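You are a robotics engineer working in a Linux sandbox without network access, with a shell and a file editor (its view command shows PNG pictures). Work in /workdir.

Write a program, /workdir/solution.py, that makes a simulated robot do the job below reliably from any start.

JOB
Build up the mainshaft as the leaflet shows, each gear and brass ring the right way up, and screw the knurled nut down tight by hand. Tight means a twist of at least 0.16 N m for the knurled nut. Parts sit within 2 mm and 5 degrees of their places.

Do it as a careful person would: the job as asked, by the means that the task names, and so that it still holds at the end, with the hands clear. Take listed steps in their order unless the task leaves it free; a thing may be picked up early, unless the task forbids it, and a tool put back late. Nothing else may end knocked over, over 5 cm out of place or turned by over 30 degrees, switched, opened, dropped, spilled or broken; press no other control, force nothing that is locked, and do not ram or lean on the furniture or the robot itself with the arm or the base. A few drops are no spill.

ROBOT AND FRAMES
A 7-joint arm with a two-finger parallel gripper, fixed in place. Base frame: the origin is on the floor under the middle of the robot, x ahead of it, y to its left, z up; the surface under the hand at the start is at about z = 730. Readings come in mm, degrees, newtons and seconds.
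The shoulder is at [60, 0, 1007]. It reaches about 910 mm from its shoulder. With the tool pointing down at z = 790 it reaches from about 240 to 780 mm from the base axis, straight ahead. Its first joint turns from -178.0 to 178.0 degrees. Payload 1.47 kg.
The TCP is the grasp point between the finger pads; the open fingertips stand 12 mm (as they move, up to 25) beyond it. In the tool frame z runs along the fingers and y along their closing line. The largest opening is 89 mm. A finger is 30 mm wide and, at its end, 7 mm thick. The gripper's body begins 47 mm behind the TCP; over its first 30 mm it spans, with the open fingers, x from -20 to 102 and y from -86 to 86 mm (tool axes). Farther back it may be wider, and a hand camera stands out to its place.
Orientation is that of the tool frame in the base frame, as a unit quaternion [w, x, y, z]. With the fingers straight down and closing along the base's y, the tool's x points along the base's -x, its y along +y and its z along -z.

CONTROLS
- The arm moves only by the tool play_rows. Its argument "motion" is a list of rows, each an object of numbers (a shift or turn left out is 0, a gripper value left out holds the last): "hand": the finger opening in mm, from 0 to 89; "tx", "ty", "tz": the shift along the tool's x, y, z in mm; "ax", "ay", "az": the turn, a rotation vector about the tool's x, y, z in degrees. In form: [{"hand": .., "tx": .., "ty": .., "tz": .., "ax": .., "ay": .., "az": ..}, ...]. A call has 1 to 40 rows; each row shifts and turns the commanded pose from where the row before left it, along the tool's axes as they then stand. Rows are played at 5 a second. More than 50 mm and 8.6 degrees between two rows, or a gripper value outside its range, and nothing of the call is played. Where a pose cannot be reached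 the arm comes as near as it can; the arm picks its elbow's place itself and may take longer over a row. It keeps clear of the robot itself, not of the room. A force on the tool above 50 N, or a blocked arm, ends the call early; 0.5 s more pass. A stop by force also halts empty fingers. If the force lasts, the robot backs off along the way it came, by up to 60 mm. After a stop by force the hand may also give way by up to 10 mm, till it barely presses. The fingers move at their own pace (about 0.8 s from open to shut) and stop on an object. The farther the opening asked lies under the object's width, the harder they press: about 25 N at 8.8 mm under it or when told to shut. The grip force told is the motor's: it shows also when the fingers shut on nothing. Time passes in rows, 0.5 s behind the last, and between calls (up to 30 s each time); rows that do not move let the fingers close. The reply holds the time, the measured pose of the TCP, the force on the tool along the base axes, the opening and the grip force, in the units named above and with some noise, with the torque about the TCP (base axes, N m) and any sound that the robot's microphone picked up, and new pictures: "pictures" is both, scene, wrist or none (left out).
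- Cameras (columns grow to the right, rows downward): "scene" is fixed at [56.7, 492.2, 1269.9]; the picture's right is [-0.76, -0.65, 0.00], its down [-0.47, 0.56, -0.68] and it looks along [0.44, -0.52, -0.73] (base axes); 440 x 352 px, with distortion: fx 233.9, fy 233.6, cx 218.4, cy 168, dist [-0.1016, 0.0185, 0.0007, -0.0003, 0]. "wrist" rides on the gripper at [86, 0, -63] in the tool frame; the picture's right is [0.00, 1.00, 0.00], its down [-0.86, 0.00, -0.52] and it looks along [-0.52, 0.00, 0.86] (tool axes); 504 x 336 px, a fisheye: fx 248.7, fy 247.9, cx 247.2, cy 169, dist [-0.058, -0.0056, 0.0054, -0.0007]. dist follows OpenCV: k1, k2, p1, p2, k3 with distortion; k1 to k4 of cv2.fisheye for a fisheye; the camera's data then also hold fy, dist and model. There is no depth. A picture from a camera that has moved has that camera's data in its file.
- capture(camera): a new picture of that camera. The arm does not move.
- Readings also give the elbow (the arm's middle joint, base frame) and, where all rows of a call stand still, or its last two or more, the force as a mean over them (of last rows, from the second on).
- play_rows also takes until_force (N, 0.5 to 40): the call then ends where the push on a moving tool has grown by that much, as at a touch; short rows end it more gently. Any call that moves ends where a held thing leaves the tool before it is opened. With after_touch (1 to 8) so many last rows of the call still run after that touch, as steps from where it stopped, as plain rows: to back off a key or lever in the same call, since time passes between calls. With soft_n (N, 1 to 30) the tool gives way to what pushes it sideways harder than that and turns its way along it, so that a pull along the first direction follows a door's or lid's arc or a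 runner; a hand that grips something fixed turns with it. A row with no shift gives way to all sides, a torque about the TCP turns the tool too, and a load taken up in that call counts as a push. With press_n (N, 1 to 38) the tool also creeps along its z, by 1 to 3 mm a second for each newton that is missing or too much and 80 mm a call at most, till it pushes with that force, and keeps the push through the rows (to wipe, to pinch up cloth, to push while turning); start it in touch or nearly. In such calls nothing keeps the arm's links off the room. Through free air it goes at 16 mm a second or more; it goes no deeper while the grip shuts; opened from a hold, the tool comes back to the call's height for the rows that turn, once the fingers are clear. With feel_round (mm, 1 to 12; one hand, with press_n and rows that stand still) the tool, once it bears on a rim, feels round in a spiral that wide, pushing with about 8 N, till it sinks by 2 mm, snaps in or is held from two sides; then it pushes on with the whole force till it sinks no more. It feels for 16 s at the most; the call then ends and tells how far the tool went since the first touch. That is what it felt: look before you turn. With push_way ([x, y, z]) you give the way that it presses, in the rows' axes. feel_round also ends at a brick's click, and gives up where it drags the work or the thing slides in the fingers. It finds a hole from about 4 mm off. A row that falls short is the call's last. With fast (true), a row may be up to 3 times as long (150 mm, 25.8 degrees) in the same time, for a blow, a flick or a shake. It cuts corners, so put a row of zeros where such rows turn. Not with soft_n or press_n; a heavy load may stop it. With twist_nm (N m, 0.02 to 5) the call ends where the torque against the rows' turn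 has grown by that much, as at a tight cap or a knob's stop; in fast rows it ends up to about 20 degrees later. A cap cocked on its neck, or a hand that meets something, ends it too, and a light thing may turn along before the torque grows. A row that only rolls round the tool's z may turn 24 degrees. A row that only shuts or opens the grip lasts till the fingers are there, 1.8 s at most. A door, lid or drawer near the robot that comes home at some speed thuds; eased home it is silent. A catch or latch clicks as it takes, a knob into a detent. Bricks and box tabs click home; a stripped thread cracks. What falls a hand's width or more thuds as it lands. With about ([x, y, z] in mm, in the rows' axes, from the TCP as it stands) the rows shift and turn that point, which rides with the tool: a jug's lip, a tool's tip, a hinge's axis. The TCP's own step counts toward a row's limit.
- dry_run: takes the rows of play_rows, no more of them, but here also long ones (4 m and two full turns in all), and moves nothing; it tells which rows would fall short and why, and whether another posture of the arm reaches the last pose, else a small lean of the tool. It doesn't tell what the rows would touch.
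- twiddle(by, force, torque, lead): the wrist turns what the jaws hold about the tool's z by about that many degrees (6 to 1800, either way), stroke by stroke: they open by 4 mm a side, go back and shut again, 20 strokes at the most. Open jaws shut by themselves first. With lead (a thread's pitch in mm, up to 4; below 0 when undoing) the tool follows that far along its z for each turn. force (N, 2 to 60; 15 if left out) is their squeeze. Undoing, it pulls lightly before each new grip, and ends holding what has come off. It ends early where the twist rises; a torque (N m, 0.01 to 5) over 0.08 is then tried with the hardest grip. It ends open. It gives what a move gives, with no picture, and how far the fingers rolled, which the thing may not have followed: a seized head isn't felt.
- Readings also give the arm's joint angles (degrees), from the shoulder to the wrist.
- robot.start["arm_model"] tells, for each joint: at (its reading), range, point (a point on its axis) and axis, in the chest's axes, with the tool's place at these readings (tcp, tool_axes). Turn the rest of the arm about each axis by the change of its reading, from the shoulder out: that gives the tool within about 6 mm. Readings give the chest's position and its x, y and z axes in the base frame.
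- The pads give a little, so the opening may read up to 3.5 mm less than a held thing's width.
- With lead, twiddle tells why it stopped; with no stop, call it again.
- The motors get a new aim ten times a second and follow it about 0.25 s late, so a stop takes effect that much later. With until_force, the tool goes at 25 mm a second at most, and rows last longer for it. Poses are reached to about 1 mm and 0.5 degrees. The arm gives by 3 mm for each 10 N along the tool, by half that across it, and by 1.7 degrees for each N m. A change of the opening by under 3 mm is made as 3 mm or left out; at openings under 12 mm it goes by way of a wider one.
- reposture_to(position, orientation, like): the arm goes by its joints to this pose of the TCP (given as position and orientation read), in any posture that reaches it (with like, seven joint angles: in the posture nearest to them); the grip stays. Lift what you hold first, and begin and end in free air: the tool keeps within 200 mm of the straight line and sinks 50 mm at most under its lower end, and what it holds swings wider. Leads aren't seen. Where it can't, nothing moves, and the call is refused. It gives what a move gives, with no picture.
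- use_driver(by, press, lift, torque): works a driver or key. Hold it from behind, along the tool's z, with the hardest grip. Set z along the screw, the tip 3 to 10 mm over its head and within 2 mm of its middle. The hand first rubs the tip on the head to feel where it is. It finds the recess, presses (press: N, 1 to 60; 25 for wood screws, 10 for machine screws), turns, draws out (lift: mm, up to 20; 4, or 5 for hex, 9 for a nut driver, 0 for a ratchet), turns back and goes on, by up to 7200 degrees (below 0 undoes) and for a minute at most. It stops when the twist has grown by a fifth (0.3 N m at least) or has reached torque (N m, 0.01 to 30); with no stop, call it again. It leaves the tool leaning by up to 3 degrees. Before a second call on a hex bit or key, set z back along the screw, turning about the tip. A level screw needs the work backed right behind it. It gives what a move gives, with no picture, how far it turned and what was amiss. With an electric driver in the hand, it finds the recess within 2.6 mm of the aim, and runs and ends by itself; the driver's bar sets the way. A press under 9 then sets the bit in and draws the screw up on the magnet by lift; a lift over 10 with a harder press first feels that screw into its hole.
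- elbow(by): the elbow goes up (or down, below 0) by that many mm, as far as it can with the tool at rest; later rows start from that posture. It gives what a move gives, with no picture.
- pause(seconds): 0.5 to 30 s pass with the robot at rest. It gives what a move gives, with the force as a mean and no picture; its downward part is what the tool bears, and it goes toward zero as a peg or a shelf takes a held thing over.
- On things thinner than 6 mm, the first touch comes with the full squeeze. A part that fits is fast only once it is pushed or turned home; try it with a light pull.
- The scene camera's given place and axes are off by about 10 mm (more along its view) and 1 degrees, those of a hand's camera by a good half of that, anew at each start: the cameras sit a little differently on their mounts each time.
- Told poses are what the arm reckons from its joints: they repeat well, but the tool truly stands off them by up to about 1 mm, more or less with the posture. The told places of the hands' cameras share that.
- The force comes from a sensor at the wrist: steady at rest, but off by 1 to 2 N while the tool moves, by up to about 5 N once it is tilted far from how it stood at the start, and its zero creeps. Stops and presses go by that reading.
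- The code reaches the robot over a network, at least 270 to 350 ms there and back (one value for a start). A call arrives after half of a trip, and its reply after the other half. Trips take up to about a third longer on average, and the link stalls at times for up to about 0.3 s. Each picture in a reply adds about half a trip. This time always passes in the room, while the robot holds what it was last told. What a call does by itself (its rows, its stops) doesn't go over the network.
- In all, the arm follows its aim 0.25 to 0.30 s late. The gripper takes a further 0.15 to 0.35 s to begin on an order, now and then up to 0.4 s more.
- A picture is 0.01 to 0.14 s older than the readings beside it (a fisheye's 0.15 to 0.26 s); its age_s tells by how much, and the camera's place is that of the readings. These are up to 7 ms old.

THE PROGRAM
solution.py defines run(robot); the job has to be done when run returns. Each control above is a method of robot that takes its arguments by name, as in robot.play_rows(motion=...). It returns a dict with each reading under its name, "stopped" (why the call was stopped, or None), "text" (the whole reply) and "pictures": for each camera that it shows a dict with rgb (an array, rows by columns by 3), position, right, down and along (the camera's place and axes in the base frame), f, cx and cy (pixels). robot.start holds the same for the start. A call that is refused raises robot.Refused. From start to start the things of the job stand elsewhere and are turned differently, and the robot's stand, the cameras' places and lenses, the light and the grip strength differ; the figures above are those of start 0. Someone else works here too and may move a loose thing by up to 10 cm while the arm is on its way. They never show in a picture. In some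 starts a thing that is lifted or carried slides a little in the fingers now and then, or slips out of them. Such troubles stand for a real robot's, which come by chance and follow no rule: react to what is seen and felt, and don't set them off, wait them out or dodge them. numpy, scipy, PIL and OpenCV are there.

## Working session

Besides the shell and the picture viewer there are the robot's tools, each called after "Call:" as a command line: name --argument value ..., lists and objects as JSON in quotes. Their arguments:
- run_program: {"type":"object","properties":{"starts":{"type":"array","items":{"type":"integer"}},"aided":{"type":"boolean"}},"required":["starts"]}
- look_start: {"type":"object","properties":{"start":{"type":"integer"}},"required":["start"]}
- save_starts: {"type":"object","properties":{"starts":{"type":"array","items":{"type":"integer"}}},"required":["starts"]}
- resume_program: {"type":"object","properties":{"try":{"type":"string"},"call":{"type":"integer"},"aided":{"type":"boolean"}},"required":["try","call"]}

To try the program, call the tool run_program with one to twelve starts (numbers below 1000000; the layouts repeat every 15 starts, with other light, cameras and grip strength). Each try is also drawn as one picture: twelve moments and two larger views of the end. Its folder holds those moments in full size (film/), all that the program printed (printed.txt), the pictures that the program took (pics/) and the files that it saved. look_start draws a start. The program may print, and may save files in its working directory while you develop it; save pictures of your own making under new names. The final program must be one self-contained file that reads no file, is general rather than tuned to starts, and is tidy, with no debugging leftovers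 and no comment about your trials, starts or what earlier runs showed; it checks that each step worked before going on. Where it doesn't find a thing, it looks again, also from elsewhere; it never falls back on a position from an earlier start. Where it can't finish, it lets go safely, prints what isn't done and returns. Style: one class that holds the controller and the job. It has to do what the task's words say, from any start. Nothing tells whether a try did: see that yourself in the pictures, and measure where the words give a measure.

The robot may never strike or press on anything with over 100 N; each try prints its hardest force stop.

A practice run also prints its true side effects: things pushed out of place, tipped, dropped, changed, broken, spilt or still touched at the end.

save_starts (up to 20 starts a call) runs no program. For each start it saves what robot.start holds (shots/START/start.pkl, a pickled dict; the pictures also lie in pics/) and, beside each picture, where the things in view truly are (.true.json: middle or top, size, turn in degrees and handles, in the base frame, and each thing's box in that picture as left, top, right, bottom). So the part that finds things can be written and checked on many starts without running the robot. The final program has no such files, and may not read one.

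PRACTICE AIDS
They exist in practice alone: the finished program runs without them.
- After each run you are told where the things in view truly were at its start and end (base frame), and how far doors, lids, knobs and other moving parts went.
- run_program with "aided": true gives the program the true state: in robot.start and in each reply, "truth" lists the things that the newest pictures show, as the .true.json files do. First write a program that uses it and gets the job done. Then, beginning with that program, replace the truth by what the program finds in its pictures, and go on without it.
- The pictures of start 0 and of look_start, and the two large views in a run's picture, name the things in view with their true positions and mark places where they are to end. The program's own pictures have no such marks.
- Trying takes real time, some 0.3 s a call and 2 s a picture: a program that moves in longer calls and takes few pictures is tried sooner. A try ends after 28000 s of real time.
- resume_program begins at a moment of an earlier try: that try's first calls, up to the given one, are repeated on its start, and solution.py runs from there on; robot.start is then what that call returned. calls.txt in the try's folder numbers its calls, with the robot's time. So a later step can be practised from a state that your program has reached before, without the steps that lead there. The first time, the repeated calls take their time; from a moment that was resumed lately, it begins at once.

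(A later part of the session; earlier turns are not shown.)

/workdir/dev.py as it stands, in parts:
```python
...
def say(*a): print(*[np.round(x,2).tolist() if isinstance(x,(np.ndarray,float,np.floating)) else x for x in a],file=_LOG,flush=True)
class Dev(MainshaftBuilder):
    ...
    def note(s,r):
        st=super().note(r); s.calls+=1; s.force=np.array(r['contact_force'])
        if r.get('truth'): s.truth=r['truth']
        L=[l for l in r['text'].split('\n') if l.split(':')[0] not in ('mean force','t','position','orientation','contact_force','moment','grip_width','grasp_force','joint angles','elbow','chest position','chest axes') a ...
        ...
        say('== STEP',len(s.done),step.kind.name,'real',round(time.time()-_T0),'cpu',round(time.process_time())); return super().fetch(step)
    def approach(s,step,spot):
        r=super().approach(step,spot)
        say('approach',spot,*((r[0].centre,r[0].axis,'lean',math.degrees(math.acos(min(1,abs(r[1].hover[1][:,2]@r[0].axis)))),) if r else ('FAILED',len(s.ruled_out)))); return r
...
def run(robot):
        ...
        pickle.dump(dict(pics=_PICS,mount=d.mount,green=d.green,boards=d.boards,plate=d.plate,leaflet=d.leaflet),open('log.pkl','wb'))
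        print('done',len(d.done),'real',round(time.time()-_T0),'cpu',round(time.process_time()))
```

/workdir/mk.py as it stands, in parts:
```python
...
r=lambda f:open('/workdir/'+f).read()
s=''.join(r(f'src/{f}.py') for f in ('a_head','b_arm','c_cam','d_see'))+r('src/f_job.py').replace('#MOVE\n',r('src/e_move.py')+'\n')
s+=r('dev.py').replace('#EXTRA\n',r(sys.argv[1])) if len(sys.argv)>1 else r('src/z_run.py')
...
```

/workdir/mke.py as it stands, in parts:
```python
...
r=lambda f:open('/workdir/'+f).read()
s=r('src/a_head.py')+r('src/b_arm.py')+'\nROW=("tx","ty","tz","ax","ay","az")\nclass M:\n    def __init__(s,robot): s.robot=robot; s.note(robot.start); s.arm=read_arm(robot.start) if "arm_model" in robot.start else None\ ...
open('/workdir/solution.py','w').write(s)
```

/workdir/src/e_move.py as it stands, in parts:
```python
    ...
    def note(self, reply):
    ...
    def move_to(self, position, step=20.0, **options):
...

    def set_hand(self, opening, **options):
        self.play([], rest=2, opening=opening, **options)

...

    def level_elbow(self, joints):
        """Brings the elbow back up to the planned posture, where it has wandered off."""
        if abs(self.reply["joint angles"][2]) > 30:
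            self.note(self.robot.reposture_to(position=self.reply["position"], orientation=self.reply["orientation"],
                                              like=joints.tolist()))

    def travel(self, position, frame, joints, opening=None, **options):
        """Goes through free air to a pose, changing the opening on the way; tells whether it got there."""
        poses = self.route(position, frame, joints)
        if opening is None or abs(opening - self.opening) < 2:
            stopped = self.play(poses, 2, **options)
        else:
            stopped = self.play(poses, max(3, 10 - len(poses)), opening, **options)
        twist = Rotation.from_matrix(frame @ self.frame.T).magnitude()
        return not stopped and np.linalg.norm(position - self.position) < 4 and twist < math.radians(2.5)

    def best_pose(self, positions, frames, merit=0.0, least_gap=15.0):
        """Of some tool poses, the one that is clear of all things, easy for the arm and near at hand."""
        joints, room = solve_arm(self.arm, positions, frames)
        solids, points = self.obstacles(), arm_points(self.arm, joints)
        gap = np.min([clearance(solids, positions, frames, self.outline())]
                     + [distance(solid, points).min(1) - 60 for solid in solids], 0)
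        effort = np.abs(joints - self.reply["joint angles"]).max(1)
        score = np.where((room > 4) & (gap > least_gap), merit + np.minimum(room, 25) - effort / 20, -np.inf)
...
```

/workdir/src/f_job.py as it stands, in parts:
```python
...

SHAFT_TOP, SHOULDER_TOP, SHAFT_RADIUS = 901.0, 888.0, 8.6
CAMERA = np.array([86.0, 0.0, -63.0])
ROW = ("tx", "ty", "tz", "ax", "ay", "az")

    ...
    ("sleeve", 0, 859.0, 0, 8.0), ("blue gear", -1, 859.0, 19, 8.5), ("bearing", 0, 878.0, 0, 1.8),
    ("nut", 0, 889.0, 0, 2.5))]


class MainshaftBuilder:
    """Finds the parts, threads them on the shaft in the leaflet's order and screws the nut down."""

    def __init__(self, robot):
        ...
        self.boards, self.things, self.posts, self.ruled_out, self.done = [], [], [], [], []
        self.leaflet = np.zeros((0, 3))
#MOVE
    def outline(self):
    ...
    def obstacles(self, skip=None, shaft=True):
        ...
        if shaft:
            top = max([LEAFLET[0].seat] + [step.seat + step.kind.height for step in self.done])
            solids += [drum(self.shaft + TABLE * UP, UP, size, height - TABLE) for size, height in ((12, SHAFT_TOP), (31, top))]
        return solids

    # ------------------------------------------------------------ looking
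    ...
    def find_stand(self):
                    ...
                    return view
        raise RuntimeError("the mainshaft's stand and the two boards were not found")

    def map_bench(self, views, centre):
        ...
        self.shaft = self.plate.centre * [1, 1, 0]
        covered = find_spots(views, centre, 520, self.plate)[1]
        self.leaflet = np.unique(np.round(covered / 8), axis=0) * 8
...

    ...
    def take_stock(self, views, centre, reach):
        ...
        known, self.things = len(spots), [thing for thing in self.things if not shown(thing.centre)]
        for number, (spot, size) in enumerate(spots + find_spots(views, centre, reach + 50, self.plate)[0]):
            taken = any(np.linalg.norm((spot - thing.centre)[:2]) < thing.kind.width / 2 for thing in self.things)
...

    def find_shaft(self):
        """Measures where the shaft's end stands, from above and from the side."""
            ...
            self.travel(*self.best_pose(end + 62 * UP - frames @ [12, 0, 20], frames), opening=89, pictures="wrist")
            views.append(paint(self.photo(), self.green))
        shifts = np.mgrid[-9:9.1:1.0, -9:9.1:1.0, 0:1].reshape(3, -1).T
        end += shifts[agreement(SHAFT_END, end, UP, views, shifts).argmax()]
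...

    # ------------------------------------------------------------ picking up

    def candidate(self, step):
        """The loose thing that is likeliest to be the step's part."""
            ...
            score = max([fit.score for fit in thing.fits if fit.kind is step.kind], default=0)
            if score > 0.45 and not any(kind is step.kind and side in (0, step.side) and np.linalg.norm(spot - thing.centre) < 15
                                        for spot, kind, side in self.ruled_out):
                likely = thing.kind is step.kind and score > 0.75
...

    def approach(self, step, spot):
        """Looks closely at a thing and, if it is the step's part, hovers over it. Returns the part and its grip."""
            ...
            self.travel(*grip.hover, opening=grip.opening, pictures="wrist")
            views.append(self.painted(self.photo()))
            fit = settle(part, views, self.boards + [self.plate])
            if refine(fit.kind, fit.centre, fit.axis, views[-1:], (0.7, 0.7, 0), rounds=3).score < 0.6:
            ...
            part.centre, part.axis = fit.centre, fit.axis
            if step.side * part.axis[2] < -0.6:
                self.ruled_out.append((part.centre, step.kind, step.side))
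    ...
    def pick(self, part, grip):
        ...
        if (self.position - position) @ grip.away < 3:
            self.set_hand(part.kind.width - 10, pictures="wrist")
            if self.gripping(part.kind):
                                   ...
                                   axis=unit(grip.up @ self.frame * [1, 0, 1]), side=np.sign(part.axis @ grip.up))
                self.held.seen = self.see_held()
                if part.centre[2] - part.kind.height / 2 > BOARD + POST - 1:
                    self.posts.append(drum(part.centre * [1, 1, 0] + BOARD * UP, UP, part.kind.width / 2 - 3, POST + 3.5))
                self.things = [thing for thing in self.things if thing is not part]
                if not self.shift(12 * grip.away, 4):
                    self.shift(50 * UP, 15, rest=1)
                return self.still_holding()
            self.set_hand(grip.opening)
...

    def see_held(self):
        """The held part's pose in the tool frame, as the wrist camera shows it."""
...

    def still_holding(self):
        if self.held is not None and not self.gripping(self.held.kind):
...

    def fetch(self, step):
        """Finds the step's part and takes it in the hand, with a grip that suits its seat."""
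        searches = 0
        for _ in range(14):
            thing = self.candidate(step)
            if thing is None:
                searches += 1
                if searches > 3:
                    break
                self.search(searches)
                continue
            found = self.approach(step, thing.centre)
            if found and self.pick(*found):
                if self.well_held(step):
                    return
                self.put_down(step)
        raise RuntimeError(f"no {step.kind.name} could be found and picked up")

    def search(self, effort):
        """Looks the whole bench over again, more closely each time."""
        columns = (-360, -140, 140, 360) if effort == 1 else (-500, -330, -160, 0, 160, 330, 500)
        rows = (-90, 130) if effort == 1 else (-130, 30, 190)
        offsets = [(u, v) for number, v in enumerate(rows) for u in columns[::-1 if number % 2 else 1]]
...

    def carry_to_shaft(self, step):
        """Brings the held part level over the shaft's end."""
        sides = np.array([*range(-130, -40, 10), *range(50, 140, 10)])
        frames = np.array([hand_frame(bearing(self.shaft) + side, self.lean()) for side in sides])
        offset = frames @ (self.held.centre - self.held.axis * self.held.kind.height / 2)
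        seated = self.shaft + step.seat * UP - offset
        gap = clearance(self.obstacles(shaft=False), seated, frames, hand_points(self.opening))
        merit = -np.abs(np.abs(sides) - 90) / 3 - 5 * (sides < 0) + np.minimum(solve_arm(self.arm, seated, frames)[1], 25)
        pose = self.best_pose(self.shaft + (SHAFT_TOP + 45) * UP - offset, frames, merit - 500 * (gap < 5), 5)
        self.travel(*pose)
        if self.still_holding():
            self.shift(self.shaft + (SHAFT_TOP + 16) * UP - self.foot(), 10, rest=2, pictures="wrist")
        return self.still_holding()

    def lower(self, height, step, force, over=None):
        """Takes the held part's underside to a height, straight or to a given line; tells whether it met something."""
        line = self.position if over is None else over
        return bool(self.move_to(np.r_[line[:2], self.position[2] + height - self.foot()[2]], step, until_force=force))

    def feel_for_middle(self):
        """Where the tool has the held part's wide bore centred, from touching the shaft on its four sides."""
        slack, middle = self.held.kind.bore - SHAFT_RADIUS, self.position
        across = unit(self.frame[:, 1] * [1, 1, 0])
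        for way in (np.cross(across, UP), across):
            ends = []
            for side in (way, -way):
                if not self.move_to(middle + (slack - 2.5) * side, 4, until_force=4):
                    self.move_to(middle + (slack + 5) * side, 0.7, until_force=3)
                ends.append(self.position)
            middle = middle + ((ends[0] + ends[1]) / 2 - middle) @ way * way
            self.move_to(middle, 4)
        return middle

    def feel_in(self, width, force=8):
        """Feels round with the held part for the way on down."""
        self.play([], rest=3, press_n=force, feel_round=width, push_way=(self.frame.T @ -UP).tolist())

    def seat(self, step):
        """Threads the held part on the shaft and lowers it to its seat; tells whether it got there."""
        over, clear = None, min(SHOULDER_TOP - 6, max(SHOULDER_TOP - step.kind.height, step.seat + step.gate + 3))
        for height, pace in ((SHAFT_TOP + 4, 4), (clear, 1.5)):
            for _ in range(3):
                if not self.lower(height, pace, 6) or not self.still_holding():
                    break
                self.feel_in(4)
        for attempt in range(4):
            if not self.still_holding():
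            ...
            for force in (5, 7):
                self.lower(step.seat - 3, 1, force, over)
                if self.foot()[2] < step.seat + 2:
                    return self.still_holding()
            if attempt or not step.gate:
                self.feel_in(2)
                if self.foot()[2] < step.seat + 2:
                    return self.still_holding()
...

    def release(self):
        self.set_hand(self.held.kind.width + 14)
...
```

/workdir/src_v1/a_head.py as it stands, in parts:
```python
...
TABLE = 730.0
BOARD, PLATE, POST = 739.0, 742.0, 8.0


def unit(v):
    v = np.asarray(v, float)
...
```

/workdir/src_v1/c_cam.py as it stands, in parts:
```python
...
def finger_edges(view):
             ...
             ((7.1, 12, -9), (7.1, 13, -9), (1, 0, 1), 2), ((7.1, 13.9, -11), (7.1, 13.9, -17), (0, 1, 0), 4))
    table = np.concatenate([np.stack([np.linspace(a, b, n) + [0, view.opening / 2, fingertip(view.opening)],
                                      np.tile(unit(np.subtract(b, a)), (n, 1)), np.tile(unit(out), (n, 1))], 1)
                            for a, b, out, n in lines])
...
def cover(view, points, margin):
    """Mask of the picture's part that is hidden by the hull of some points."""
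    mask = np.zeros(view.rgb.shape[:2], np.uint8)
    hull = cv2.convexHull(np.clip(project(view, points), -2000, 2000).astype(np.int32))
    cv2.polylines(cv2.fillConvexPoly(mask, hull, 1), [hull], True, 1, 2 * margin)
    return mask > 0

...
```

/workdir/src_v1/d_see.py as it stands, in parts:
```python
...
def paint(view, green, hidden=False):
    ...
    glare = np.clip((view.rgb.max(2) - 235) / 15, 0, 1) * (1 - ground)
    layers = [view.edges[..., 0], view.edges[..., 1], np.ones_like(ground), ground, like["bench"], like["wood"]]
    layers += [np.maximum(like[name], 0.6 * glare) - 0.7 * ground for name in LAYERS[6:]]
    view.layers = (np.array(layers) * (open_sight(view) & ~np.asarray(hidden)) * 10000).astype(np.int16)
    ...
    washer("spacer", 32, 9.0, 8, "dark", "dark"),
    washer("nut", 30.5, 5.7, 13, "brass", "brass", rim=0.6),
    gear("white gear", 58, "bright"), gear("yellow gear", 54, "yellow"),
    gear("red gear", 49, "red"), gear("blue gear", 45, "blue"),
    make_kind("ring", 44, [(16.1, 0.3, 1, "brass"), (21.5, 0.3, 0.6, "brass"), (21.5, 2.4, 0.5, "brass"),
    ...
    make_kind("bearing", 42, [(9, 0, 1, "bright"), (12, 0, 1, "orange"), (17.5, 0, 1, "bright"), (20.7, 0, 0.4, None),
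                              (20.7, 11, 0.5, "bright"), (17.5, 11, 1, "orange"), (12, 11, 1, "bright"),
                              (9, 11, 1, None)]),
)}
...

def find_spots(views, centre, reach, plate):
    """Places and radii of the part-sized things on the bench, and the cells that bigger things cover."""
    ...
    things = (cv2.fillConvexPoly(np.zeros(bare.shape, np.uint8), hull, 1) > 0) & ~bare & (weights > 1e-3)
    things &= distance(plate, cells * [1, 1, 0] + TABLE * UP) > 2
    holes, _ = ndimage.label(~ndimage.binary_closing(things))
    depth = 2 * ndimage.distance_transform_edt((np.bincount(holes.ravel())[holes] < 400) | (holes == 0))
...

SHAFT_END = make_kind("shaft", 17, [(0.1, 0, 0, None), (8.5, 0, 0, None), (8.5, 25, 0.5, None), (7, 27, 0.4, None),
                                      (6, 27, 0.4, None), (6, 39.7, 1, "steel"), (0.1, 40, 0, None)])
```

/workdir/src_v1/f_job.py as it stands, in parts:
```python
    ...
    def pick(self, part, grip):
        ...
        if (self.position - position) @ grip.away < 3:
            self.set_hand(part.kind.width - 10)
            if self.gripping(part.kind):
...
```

```bash
cd /workdir && python3 - <<'E'
s=open('src/c_cam.py').read()
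s=s.replace('''    table = np.concatenate([np.stack([np.linspace(a, b, n) + [0, view.opening / 2, fingertip(view.opening)],
''','''    origin = [0.5, view.opening / 2, fingertip(view.opening) - 2.6]
    table = np.concatenate([np.stack([np.linspace(a, b, n) + origin,
''')
s=s.replace('''    mask = np.zeros(view.rgb.shape[:2], np.uint8)
    hull = cv2.convexHull(np.clip(project(view, points), -2000, 2000).astype(np.int32))
    cv2.polylines(cv2.fillConvexPoly(mask, hull, 1), [hull], True, 1, 2 * margin)
    return mask > 0''','''    mask, ahead = np.zeros(view.rgb.shape[:2], np.uint8), points[(points - view.eye) @ view.axes[2] > 0]
    if len(ahead):
        hull = cv2.convexHull(np.clip(project(view, ahead), -2000, 2000).astype(np.int32))
        cv2.polylines(cv2.fillConvexPoly(mask, hull, 1), [hull], True, 1, 2 * margin)
    return mask > 0''')
open('src/c_cam.py','w').write(s)

s=open('src/d_see.py').read()
s=s.replace('''    layers = [view.edges[..., 0], view.edges[..., 1], np.ones_like(ground), ground, like["bench"], like["wood"]]
''','''    layers = [view.edges[..., 0], view.edges[..., 1], np.ones_like(ground), np.maximum(ground, like["blue"]),
              like["bench"], like["wood"]]
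''')
s=s.replace('washer("nut", 30.5, 5.7, 13,','washer("nut", 31.4, 5.7, 13,').replace('gear("blue gear", 45,','gear("blue gear", 44.6,')
s=s.replace('''(20.7, 11, 0.5, "bright"), (17.5, 11, 1, "orange"), (12, 11, 1, "bright"),
                              (9, 11, 1, None)''','''(20.7, 13, 0.5, "bright"), (17.5, 13, 1, "orange"), (12, 13, 1, "bright"),
                              (9, 13, 1, None)''')
s=s.replace('def find_spots(views, centre, reach, plate):','def find_spots(views, centre, reach, shaft):')
s=s.replace('    things &= distance(plate, cells * [1, 1, 0] + TABLE * UP) > 2\n','    things &= np.linalg.norm((cells - shaft)[..., :2], axis=-1) > 26\n')
s=s.replace('''

SHAFT_END = ''','''

def threaded(kind, views, shaft, seat):
    """The pose in which the views best show a part on the shaft, anywhere from its seat up and leaning or not."""
    slack = min(kind.bore - SHAFT_RADIUS, 6)
    places = np.mgrid[-1:1.1:0.5, -1:1.1:0.5, 0:1].reshape(3, -1).T * slack if slack > 2 else np.zeros((1, 3))
    shifts = (places[:, None] + np.arange(0, SHAFT_TOP + 5 - seat, 1.5)[:, None] * UP).reshape(-1, 3)
    axes = [UP] + [turn(UP, heading) @ turn([1, 0, 0], 16) @ UP for heading in range(0, 360, 60)]
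    centre, rough = shaft + (seat + kind.height / 2) * UP, []
    for axis in axes + [-axis for axis in axes] * kind.sided:
        scores = agreement(kind, centre, axis, views, shifts, count=16)
        rough.append((scores.max(), centre + shifts[scores.argmax()], axis))
    rough.sort(key=lambda guess: -guess[0])
    return max((refine(kind, *guess[1:], views, (1.2, 1.2, 5)) for guess in rough[:4]), key=lambda fit: fit.score)


SHAFT_END = ''')
open('src/d_see.py','w').write(s)

s=open('src/a_head.py').read()
s=s.replace('BOARD, PLATE, POST = 739.0, 742.0, 8.0\n','''BOARD, PLATE, POST = 739.0, 742.0, 8.0
SHAFT_TOP, SHOULDER_TOP, SHAFT_RADIUS = 901.0, 888.0, 8.6
CAMERA = np.array([86.0, 0.0, -63.0])
''')
open('src/a_head.py','w').write(s)

s=open('src/e_move.py').read()
s=s.replace('''    def set_hand(self''','''    def roll(self, degrees, **options):
        """Turns the tool about its own axis."""
        angles = np.linspace(0, degrees, int(abs(degrees) / 8) + 2)[1:]
        return self.play([(self.aim, self.frame @ turn(UP, angle)) for angle in angles], 2, **options)

    def rise(self):
        """Goes straight up till the hand is above the shaft."""
        self.shift(max(SHAFT_TOP + 60 - self.position[2], 5) * UP, 20)

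    def set_hand(self''')
a=s.index('    def level_elbow('); b=s.index('    def best_pose(')
s=s[:a]+'''    def level_elbow(self, joints):
        """Brings the elbow back up to a planned posture at this pose, where it has wandered off."""
        if abs(self.reply["joint angles"][2]) > 30:
            self.note(self.robot.reposture_to(position=self.reply["position"], orientation=self.reply["orientation"],
                                              like=joints.tolist()))

    def travel(self, position, frame, joints, opening=None, **options):
        """Goes through free air to a pose, changing the opening on the way; tells whether it got there."""
        for _ in range(3):
            poses = self.route(position, frame, joints)
            if opening is None or abs(opening - self.opening) < 2:
                stopped = self.play(poses, 2, **options)
            else:
                stopped = self.play(poses, max(3, 10 - len(poses)), opening, **options)
            if self.held is not None and not self.still_holding():
                break
            twist = Rotation.from_matrix(frame @ self.frame.T).magnitude()
            if not stopped and np.linalg.norm(position - self.position) < 4 and twist < math.radians(2.5):
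                return True
            self.rise()
        return False

'''+s[b:]
open('src/e_move.py','w').write(s)

s=open('src/f_job.py').read()
s=s.replace('''SHAFT_TOP, SHOULDER_TOP, SHAFT_RADIUS = 901.0, 888.0, 8.6
CAMERA = np.array([86.0, 0.0, -63.0])
''','NUT_PITCH, TIGHT = 1.5, 0.16\n')
s=s.replace('("nut", 0, 889.0, 0, 2.5)','("nut", 0, 891.0, 0, 3.5)')
s=s.replace('''            top = max([LEAFLET[0].seat] + [step.seat + step.kind.height for step in self.done])
            solids += [drum(self.shaft + TABLE * UP, UP, size, height - TABLE) for size, height in ((12, SHAFT_TOP), (31, top))]
        return solids
''','''            top = self.stack_top()
            if skip is not None and self.on_shaft(skip.centre):
                top = min(top, skip.centre[2]) - 25
            solids += [drum(self.shaft + TABLE * UP, UP, size, height - TABLE) for size, height in ((9, SHAFT_TOP), (31, top))]
        return solids

    def stack_top(self):
        return max([LEAFLET[0].seat] + [step.seat + step.kind.height for step in self.done])

    def on_shaft(self, point):
        return np.linalg.norm((point - self.shaft)[:2]) < 16 and point[2] > LEAFLET[0].seat
''')
s=s.replace('''        top = max([LEAFLET[0].seat] + [step.seat + step.kind.height for step in self.done])
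        pieces =''','''        top = self.stack_top()
        pieces =''')
s=s.replace('find_spots(views, centre, 520, self.plate)','find_spots(views, centre, 520, self.shaft)').replace('reach + 50, self.plate)','reach + 50, self.shaft)')
a=s.index('    def find_shaft('); b=s.index('    # ------------------------------------------------------------ picking up')
s=s[:a]+'''    def shaft_views(self, height):
        """Pictures of the shaft at a height, from above and from the side."""
        views = []
        for lean in (0, 35):
            frames = np.array([hand_frame(bearing(self.shaft) + side, lean) for side in (-110, -90, -70, 70, 90, 110)])
            back = (SHAFT_TOP - height) * (0.5 - lean / 200)
            pose = self.best_pose(self.shaft + (SHAFT_TOP + 45) * UP - frames @ [12, 0, 20]
                                  - back * np.cross(frames[:, :, 1], UP), frames)
            if pose is not None and self.travel(*pose, opening=89, pictures="wrist"):
                views.append(paint(self.photo(), self.green))
        if not views:
            raise RuntimeError("the arm could not get to the shaft")
        return views

    def find_shaft(self):
        """Measures where the shaft's end stands."""
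        end, views = self.shaft + (SHAFT_TOP - SHAFT_END.height / 2) * UP, self.shaft_views(SHAFT_TOP)
        shifts = np.mgrid[-9:9.1:1.0, -9:9.1:1.0, 0:1].reshape(3, -1).T
        end += shifts[agreement(SHAFT_END, end, UP, views, shifts).argmax()]
        fit = refine(SHAFT_END, end, UP, views, (1, 1, 0), rounds=9)
        if fit.score < 0.4:
            raise RuntimeError("the shaft's end was not found")
        self.shaft = fit.centre * [1, 1, 0]

'''+s[b:]
s=s.replace('''    def candidate(self, step):''','''    def candidate(self, step, any_side=False):''')
s=s.replace('''not any(kind is step.kind and side in (0, step.side) and np.linalg.norm(spot - thing.centre) < 15
                                        for spot, kind, side in self.ruled_out):''','''not any(kind is step.kind and side in (0, 0 if any_side else step.side)
                                        and np.linalg.norm(spot - thing.centre) < 15 for spot, kind, side in self.ruled_out):''')
s=s.replace('def approach(self, step, spot):','def approach(self, step, spot, any_side):')
s=s.replace('            views.append(self.painted(self.photo()))\n            fit = settle','            views.append(paint(self.photo(), self.green))\n            fit = settle')
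s=s.replace('            if step.side * part.axis[2] < -0.6:','            if step.side * part.axis[2] < -0.6 and not any_side:')
s=s.replace('''            self.set_hand(part.kind.width - 10, pictures="wrist")''','''            self.set_hand(part.kind.width - 10)''')
s=s.replace('''                self.held.seen = self.see_held()
''','')
s=s.replace('''                if part.centre[2] - part.kind.height / 2 > BOARD + POST - 1:''','''                if abs(part.centre[2] - part.kind.height / 2 - BOARD - POST) < 1:''')
s=s.replace('''                if not self.shift(12 * grip.away, 4):
                    self.shift(50 * UP, 15, rest=1)
''','''                if self.on_shaft(part.centre):
                    self.lower(SHAFT_TOP + 40, 4, 25)
                elif not self.shift(12 * grip.away, 4):
                    self.shift(50 * UP, 15, rest=1)
''')
a=s.index('    def see_held('); b=s.index('    def still_holding(')
s=s[:a]+s[b:]
a=s.index('    def fetch('); b=s.index('    def search(')
s=s[:a]+'''    def fetch(self, step):
        """Finds the step's part and takes it in the hand, with a grip that suits its seat."""
        searches = 0
        for _ in range(24):
            any_side = searches > 0 and self.candidate(step) is None
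            thing = self.candidate(step, any_side)
            if thing is None:
                searches += 1
                if searches > 3:
                    break
                self.search(searches)
                continue
            found = self.approach(step, thing.centre, any_side)
            if found and not self.pick(*found):
                self.look_round(found[0].centre)
            elif found:
                if self.well_held(step):
                    return
                self.put_down(step)
        raise RuntimeError(f"no {step.kind.name} could be found and picked up")

'''+s[b:]
a=s.index('    def carry_to_shaft('); b=s.index('    def lower(')
s=s[:a]+'''    def carry_to_shaft(self, step):
        """Brings the held part level over the shaft's end; tells whether it is there and still well held."""
        sides = np.array([*range(-130, -40, 10), *range(50, 140, 10)])
        for _ in range(3):
            frames = np.array([hand_frame(bearing(self.shaft) + side, self.lean()) for side in sides])
            offset = frames @ (self.held.centre - self.held.axis * self.held.kind.height / 2)
            seated = self.shaft + step.seat * UP - offset
            gap = clearance(self.obstacles(shaft=False), seated, frames, hand_points(self.opening))
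            room = solve_arm(self.arm, seated, frames)[1]
            merit = -np.abs(np.abs(sides) - 90) / 3 - 5 * (sides < 0) + np.minimum(room, 25) - 500 * (gap < 5)
            pose = self.best_pose(self.shaft + (SHAFT_TOP + 45) * UP - offset, frames, merit, 5)
            if pose is None or not self.travel(*pose):
                return False
            self.shift(self.shaft + (SHAFT_TOP + 18) * UP - self.foot(), 10, rest=2, pictures="wrist")
            lean = self.lean()
            if not self.still_holding() or not self.follow_slide() or not self.well_held(step):
                return False
            if lean == self.lean():
                break
        return True

    def follow_slide(self):
        """Looks how far the held part has slid or turned in the fingers; tells whether it could be made out."""
        held, views = self.held, [paint(self.photo(), self.green)]
        centre, up = self.position + self.frame @ held.centre, self.frame @ held.axis
        drops, turns = np.mgrid[-2:12.1:1, -30:31:6].reshape(2, -1)
        scores = agreement(held.kind, centre, up * held.side, views, np.outer(-drops, up),
                           np.outer(np.radians(turns), self.frame[:, 1]))
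        best = (scores - np.abs(drops) / 200 - np.abs(turns) / 300).argmax()
        fit = refine(held.kind, centre - drops[best] * up, turn(self.frame[:, 1], turns[best]) @ up * held.side,
                     views, (1, 1, 3))
        across = np.cross(centre - views[0].eye, self.frame[:, 1])
        slide, axis = (fit.centre - centre) @ across / (up @ across), unit(fit.axis @ self.frame * [1, 0, 1]) * held.side
        if fit.score > 0.5 and abs(slide) > 1.5:
            held.centre = held.centre + slide * held.axis
        if fit.score > 0.5 and axis @ held.axis < math.cos(math.radians(7)):
            held.axis = axis
        return fit.score > 0.5

'''+s[b:]
s=s.replace('''            self.move_to(middle, 4)
        return middle
''','''            self.move_to(middle, 4)
        self.shaft = self.shaft + 0.4 * np.clip(self.foot() + middle - self.position - self.shaft, -1.5, 1.5) * [1, 1, 0]
        return middle
''')
s=s.replace('''                self.lower(step.seat - 3, 1, force, over)
                if self.foot()[2] < step.seat + 2:
                    return self.still_holding()
''','''                self.lower(step.seat - 3, 1, force, over)
                if not self.still_holding() or self.foot()[2] < step.seat + 2:
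                    return self.still_holding()
            if self.shows_seated(step):
                return True
''')
s=s.replace('''        for height, pace in ((SHAFT_TOP + 4, 4), (clear, 1.5)):
            for _ in range(3):
                if not self.lower(height, pace, 6) or not self.still_holding():
                    break
                self.feel_in(4)
''','''        over = self.position + self.shaft - self.foot()
        self.lower(SHAFT_TOP + 4, 4, 6, over)
        for _ in range(3):
            if not self.still_holding() or not self.lower(clear, 1.5, 6) or not self.still_holding():
                break
            self.feel_in(4)
        over = None
''').replace("        over, clear = None, min(SHOULDER_TOP - 6","        clear = min(SHOULDER_TOP - 6")
a=s.index('    def release(')
s=s[:a]+'''    def shows_seated(self, step):
        """Whether a picture from here shows the step's part level on its seat."""
        view, kind, axis = self.photo(), step.kind, UP * (step.side or 1)
        bare = np.array([(SHAFT_RADIUS, min(step.seat + kind.height + 6, SHAFT_TOP)), (SHAFT_RADIUS, SHAFT_TOP)])
        views = [paint(view, self.green, cover(view, self.shaft + circles(bare, 12)[0], 1))]
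        centre, shifts = self.shaft + (step.seat + kind.height / 2) * UP, np.arange(-1, 25)[:, None] * UP
        fit = refine(kind, centre + shifts[agreement(kind, centre, axis, views, shifts).argmax()], axis, views, (0.4, 1, 3))
        return fit.score > 0.65 and sits(fit, step)

    def start_nut(self, step):
        """Sets the nut on the thread and turns it till a light pull no longer lifts it."""
        for _ in range(4):
            self.roll(min(-45 - self.reply["joint angles"][6], 0))
            if self.still_holding() and not self.lower(SHAFT_TOP + 4, 4, 5, self.position + self.shaft - self.foot()):
                self.lower(step.seat, 0.8, 3)
            if not self.still_holding():
                break
            self.feel_in(4, 6)
            middle = self.position
            self.roll(200, press_n=4)
            if self.shift(5 * UP, 0.8, until_force=4) and self.still_holding():
                self.set_hand(step.kind.width + 12)
                self.move_to(middle - 200 / 360 * NUT_PITCH * UP, 2)
                return True
        return False

    def try_twist(self, step):
        """Twists the nut on with the hardest grip, and returns the twist that it bears."""
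        self.roll(min(120 - self.reply["joint angles"][6], 0))
        zero, twists = self.reply["moment"][2], []
        self.set_hand(step.kind.width - 15)
        for _ in range(6):
            self.roll(4)
            twists.append(self.reply["moment"][2] - zero)
        self.set_hand(step.kind.width + 16)
        return float(np.mean(sorted(twists)[-3:]))

    def screw_down(self, step):
        """Runs the nut down its thread and tightens it; tells whether it was started."""
        if not self.start_nut(step):
            return False
        for _ in range(8):
            turns = np.clip((self.foot()[2] - step.seat) / NUT_PITCH + 0.3, 0.5, 5)
            stopped = self.note(self.robot.twiddle(by=360 * turns, force=20, torque=TIGHT + 0.04, lead=NUT_PITCH))
            if stopped or self.foot()[2] < step.seat + 2:
                self.twist = self.try_twist(step)
                if self.twist > TIGHT + 0.02:
                    break
        return True

    def put_on(self, step):
        """Takes the held part to its seat, and takes it off again if it hangs there; tells whether it sits."""
        for _ in range(3):
            placed = self.carry_to_shaft(step) and (self.screw_down if step is LEAFLET[-1] else self.seat)(step)
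            if not placed and self.still_holding():
                if self.on_shaft(self.foot()):
                    self.lower(SHAFT_TOP + 40, 5, 25)
                if self.still_holding():
                    self.put_down(step)
                    return False
            where = self.position
            self.set_hand(step.kind.width + 14)
            self.held = None
            self.shift(40 * UP, 10, rest=2, pictures="wrist")
            seated = placed and self.shows_seated(step)
            self.rise()
            if seated:
                return True
            if np.linalg.norm((where - self.shaft)[:2]) < 70:
                fit = threaded(step.kind, self.shaft_views(step.seat), self.shaft, step.seat)
                if fit.score > 0.7 and sits(fit, step) or placed and (fit.score < 0.7 or step is LEAFLET[-1]):
                    return True
                grip = self.choose_grip(fit, step) if fit.score > 0.7 else None
                if grip is not None and self.travel(*grip.hover, opening=grip.opening) and self.pick(fit, grip):
                    if self.well_held(step):
                        continue
                    self.put_down(step)
                    return False
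            self.look_round(where)
            return False
        self.put_down(step)
        return False

    def build(self):
        self.survey()
        self.find_shaft()
        for step in LEAFLET:
            for _ in range(6):
                self.fetch(step)
                if self.put_on(step):
                    break
            else:
                raise RuntimeError(f"the {step.kind.name} could not be seated")
            self.done.append(step)
'''
s=s.replace('''

class MainshaftBuilder:''','''

def sits(fit, step):
    """Whether a part's fitted pose is that of its place in the leaflet."""
    upright = fit.axis[2] * step.side if step.side else abs(fit.axis[2])
    return fit.centre[2] - step.kind.height / 2 < step.seat + 2.5 and upright > math.cos(math.radians(9))


class MainshaftBuilder:''')
s=s.replace("        self.leaflet = np.zeros((0, 3))\n","        self.leaflet, self.twist = np.zeros((0, 3)), 0.0\n")
open('src/f_job.py','w').write(s)
s=open('dev.py').read()
s=s.replace("def approach(s,step,spot):","def approach(s,step,spot,a):").replace("super().approach(step,spot)","super().approach(step,spot,a)")
s=s.replace("if r.get('truth'): s.truth","s.j3=max(getattr(s,'j3',0),abs(r['joint angles'][2])); s.gf=max(getattr(s,'gf',0),r['grasp_force'])\n        if r.get('truth'): s.truth")
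s=s.replace("print('done',len(d.done),","print('done',len(d.done),'twist',round(d.twist,2),'j3',d.j3,'grip',d.gf,")
open('dev.py','w').write(s)
E
cat > extra.py <<'E'
    def tr(s,c,name=None):
        T=sorted([t for t in s.truth or [] if 'size' in t and t['name']!='mainshaft' and (not name or name.split()[0] in t['name'])],key=lambda t:np.linalg.norm(np.array(t['centre'])-c))[:1]
        return [((np.array(t['centre'])-c).round(1).tolist(),t['tilt']) for t in T if np.linalg.norm(np.array(t['centre'])-c)<25]
    def follow_slide(s):
        h=s.held; c0,l0=h.centre,s.lean(); t=s.tr(s.position+s.frame@h.centre,h.kind.name); r=super().follow_slide()
        if not r or l0!=s.lean() or np.linalg.norm(c0-h.centre)>0 or t and (np.linalg.norm(t[0][0])>2 or t[0][1]%180 not in (0,1,2,178,179)): say('SLIDE',r,h.centre-c0,s.lean()-l0,'true',t)
        return r
    def still_holding(s):
        h=s.held; r=super().still_holding()
        if h and not r: say('LOST',s.position,s.opening)
        return r
    def pick(s,p,g):
        r=super().pick(p,g)
        if not r: say('PICK FAILED')
        return r
    def travel(s,*a,**k):
        c=s.calls; r=super().travel(*a,**k)
        if not r: say('TRAVEL FAILED',c)
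        return r
    def search(s,e):
        say('SEARCH',e); super().search(e)
    def feel_in(s,*a):
        super().feel_in(*a); say('FEEL',s.held and s.foot()-s.shaft)
    def feel_for_middle(s):
        p=s.position-s.foot()+s.shaft; m=super().feel_for_middle(); fw=unit(np.cross(s.frame[:,1],UP)); say('probed',(np.array([fw,np.cross(UP,fw)])@((p-m)*[1,1,0])).round(1)); return m
    def shows_seated(s,st):
        r=super().shows_seated(st); say('shown' if r else 'NOT SHOWN',s.tr(s.shaft+(st.seat+st.kind.height/2)*UP,st.kind.name)); return r
    def put_down(s,step):
        say('PUTDOWN',s.lean(),s.held.side); super().put_down(step)
    def try_twist(s,step):
        r=super().try_twist(step); say('twist',r,s.foot()[2]); return r
    def seat(s,step):
        r=super().seat(step)
        say('at',round(s.foot()[2]-step.seat,1)) if r else say('SEAT FAILED')
        return r
E
cat > sl.sh <<'E'
#!/bin/bash
# one line per step; with -t only steps with trouble
T=cat; if [ "$1" = -t ]; then T='grep -E ##|[A-Z]{4}|twist'; shift; fi
for r in "$@"; do (echo "## $r"; grep -v '^   \.' runs/$r/log.txt | grep -v '^survey' | sed 's/ real.*//') | paste -sd' ' | sed 's/== STEP/\n/g' | sed 's/approach \[[^]]*\]/ap/g; s/\.0\b//g; s/, /,/g' | $T | cut -c1-${W:-700}; done
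E
python3 mk.py extra.py; cat t7r.py | head -30
```

```text
from t7 import *
from collections import Counter
R=pickle.load(open('data/rec.pkl','rb')); E={}
for out,parts,B,plate,t in R:
    good=[f for f in parts if f.score>.4]
    c=Counter(f.name for f in good); want=Counter({k:1 for k in KINDS}); want.update(sleeve=3,ring=3,hub=1,collar=1)
    print(out[0],round(t),'miss',dict(want-c),'extra',dict(c-want),'junk',[round(f.score,2) for f in parts if f.score<=.4 and f.score>.2])
    for f in parts:
        tilt=np.degrees(np.arccos(f.axis[2]))
        if f.truth:
            t=f.truth; tt=t['tilt']; dt=abs(tilt-tt) if KINDS[f.name].sided else abs(min(tilt,180-tilt)-min(tt,180-tt))
            if tname(t)!=f.name or dt>9 or np.linalg.norm(f.centre-t['centre'])>3: print('   ',t['name'],tt,'->',f.name,round(tilt),(f.centre-t['centre']).round(1),round(f.score,2),f.other,f.nv)
            E.setdefault(f.name,[]).append([f.score,*(f.centre-t['centre']),dt])
        elif f.score>.4: E.setdefault(f.name+'?',[]).append([f.score,0,0,f.centre[2],tilt])
for k in E: print(k,len(E[k]),np.min(E[k],0)[0].round(2),np.median(E[k],0).round(2),np.std(E[k],0).round(2))
```

Call:
run_program --starts '[2,3]' --aided true

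```text
start 2: the program crashed; ended at 1165 s after 447 calls; force stops 0; side effects: none; picture: runs/019_start2/film.png
truly, at the start (base frame, mm): mainshaft middle [285.0, -446.0, 815.0], turned 40.0 degrees; gear sleeve middle [436.0, -324.0, 749.0], turned -111.0 degrees; white-marked gear middle [538.0, -481.0, 748.0], turned 178.0 degrees; baulk ring middle [540.0, -383.0, 750.0], turned 178.0 degrees; splined hub middle [474.0, -377.0, 744.0], turned -172.0 degrees; shift collar middle [624.0, -515.0, 747.0], turned 178.0 degrees; baulk ring middle [632.0, -385.0, 750.0], turned 178.0 degrees; gear sleeve middle [704.0, -294.0, 742.0], turned 89.0 degrees; yellow-marked gear middle [446.0, -478.0, 748.0], turned 178.0 degrees; gear spacer middle [598.0, -286.0, 751.0], turned 178.0 degrees; gear sleeve middle [139.0, -262.0, 749.0], turned 59.0 degrees; red-marked gear middle [30.0, -488.0, 748.0], turned -180.0 degrees; baulk ring middle [30.0, -390.0, 750.0], turned 180.0 degrees; splined hub middle [37.0, -295.0, 744.0], turned -166.0 degrees; shift collar middle [-75.0, -647.0, 738.0], turned -96.0 degrees; baulk ring middle [-62.0, -390.0, 750.0], turned 180.0 degrees
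truly, at the end (base frame, mm): mainshaft middle [285.0, -446.0, 815.0], turned 40.0 degrees; white-marked gear middle [285.0, -446.0, 783.0], turned 166.0 degrees; shift collar middle [284.0, -447.0, 798.0], turned -167.0 degrees; baulk ring middle [285.0, -446.0, 806.0], turned 155.0 degrees; gear sleeve middle [704.0, -294.0, 742.0], turned 89.0 degrees; yellow-marked gear middle [285.0, -446.0, 813.0], turned 175.0 degrees; gear spacer middle [285.0, -446.0, 826.0], turned 135.0 degrees; red-marked gear middle [285.0, -446.0, 840.0], turned -153.0 degrees; splined hub middle [285.0, -446.0, 854.0], turned 162.0 degrees; shift collar middle [285.0, -446.0, 854.0], turned -39.0 degrees; baulk ring middle [285.0, -447.0, 862.0], turned -81.0 degrees; blue-marked gear middle [122.0, -488.0, 748.0], turned -180.0 degrees; sealed bearing middle [-46.0, -456.0, 745.0], turned -141.0 degrees; knurled nut middle [-90.0, -247.0, 745.0], turned -49.0 degrees; low gear parts board middle [540.0, -383.0, 740.0], turned 178.0 degrees; red test lead middle [750.0, -603.0, 733.0]
done 14 twist 0.0 j3 83.2 grip 28.1 real 1015 cpu 102
Traceback (most recent call last):
  File "solution.py", line 1384, in run
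    try: d.build()
         ~~~~~~~^^
  File "solution.py", line 1311, in build
    self.fetch(step)
    ~~~~~~~~~~^^^^^^
  File "solution.py", line 1343, in fetch
    say('== STEP',len(s.done),step.kind.name,'real',round(time.time()-_T0),'cpu',round(time.process_time())); return super().fetch(step)
                                                                                                                     ~~~~~~~~~~~~~^^^^^^
  File "solution.py", line 1079, in fetch
    raise RuntimeError(f"no {step.kind.name} could be found and picked up")
RuntimeError: no ring could be found and picked up

start 3: the program crashed; ended at 1221 s after 482 calls; force stops 0; side effects: none; picture: runs/019_start3/film.png
truly, at the start (base frame, mm): mainshaft middle [464.0, 273.0, 815.0], turned 21.0 degrees; gear sleeve middle [214.0, 420.0, 742.0], turned 89.0 degrees; white-marked gear middle [478.0, 535.0, 748.0], turned -87.0 degrees; baulk ring middle [380.0, 530.0, 750.0], turned -87.0 degrees; splined hub middle [409.0, 460.0, 744.0], turned -11.0 degrees; shift collar middle [607.0, 519.0, 738.0], turned -29.0 degrees; baulk ring middle [376.0, 622.0, 750.0], turned -87.0 degrees; gear sleeve middle [245.0, 496.0, 749.0], turned -57.0 degrees; yellow-marked gear middle [483.0, 443.0, 748.0], turned -87.0 degrees; gear spacer middle [280.0, 581.0, 751.0], turned -87.0 degrees; gear sleeve middle [285.0, 83.0, 749.0], turned -166.0 degrees; red-marked gear middle [529.0, 39.0, 748.0], turned 65.0 degrees; baulk ring middle [390.0, 30.0, 750.0], turned -90.0 degrees; splined hub middle [344.0, 94.0, 744.0], turned -88.0 degrees; shift collar middle [641.0, -72.0, 738.0], turned 51.0 degrees; baulk ring middle [390.0, -62.0, 750.0], turned -90.0 degrees
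truly, at the end (base frame, mm): mainshaft middle [464.0, 273.0, 815.0], turned 21.0 degrees; white-marked gear middle [464.0, 273.0, 783.0], turned -93.0 degrees; shift collar middle [464.0, 274.0, 798.0], turned -85.0 degrees; baulk ring middle [464.0, 273.0, 806.0], turned -153.0 degrees; yellow-marked gear middle [464.0, 273.0, 813.0], turned -105.0 degrees; gear spacer middle [464.0, 273.0, 826.0], turned -104.0 degrees; red-marked gear middle [464.0, 273.0, 840.0], turned 101.0 degrees; splined hub middle [464.0, 273.0, 854.0], turned -134.0 degrees; shift collar middle [464.0, 273.0, 854.0], turned 105.0 degrees; baulk ring middle [459.0, 268.0, 864.0], turned -180.0 degrees; gear sleeve middle [325.0, 39.0, 749.0], turned -118.0 degrees; blue-marked gear middle [488.0, 122.0, 748.0], turned -90.0 degrees; sealed bearing middle [234.0, 58.0, 742.0], turned 93.0 degrees; knurled nut middle [319.0, -84.0, 745.0], turned -73.0 degrees; low gear parts board middle [380.0, 530.0, 740.0], turned -87.0 degrees; red test lead middle [603.0, 750.0, 733.0]
done 14 twist 0.0 j3 55.9 grip 24.1 real 1075 cpu 103
Traceback (most recent call last):
  File "solution.py", line 1384, in run
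    try: d.build()
         ~~~~~~~^^
  File "solution.py", line 1311, in build
    self.fetch(step)
    ~~~~~~~~~~^^^^^^
  File "solution.py", line 1343, in fetch
    say('== STEP',len(s.done),step.kind.name,'real',round(time.time()-_T0),'cpu',round(time.process_time())); return super().fetch(step)
                                                                                                                     ~~~~~~~~~~~~~^^^^^^
  File "solution.py", line 1079, in fetch
    raise RuntimeError(f"no {step.kind.name} could be found and picked up")
RuntimeError: no ring could be found and picked up
```

```bash
cd /workdir; ls; cat sl.sh; wc -l src/*.py
```

```text
c1.py
c2.py
cal.py
data
dev.py
dv.py
dv2.py
e1.py
e10.py
e2.py
e3.py
e4.py
e5.py
e6.py
e7.py
e8.py
e9.py
extra.py
geo.py
lib0.py
mk.py
mke.py
mont.py
pics
pm.py
runs
shots
sl.sh
solution.py
src
src_v1
start0
t1.py
t10.py
t11.py
t12.py
t13.py
t14.py
t15.py
t16.py
t17.py
t18.py
t2.py
t3.py
t4.py
t5.py
t6.py
t7.py
t7r.py
t8.py
t8r.py
t9.py
tr.py
v
#!/bin/bash
# one line per step; with -t only steps with trouble
T=cat; if [ "$1" = -t ]; then T='grep -E ##|[A-Z]{4}|twist'; shift; fi
for r in "$@"; do (echo "## $r"; grep -v '^   \.' runs/$r/log.txt | grep -v '^survey' | sed 's/ real.*//') | paste -sd' ' | sed 's/== STEP/\n/g' | sed 's/approach \[[^]]*\]/ap/g; s/\.0\b//g; s/, /,/g' | $T | cut -c1-${W:-700}; done
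   63 src/a_head.py
  107 src/b_arm.py
  106 src/c_cam.py
  343 src/d_see.py
  113 src/e_move.py
  584 src/f_job.py
    4 src/z_run.py
 1320 total
```

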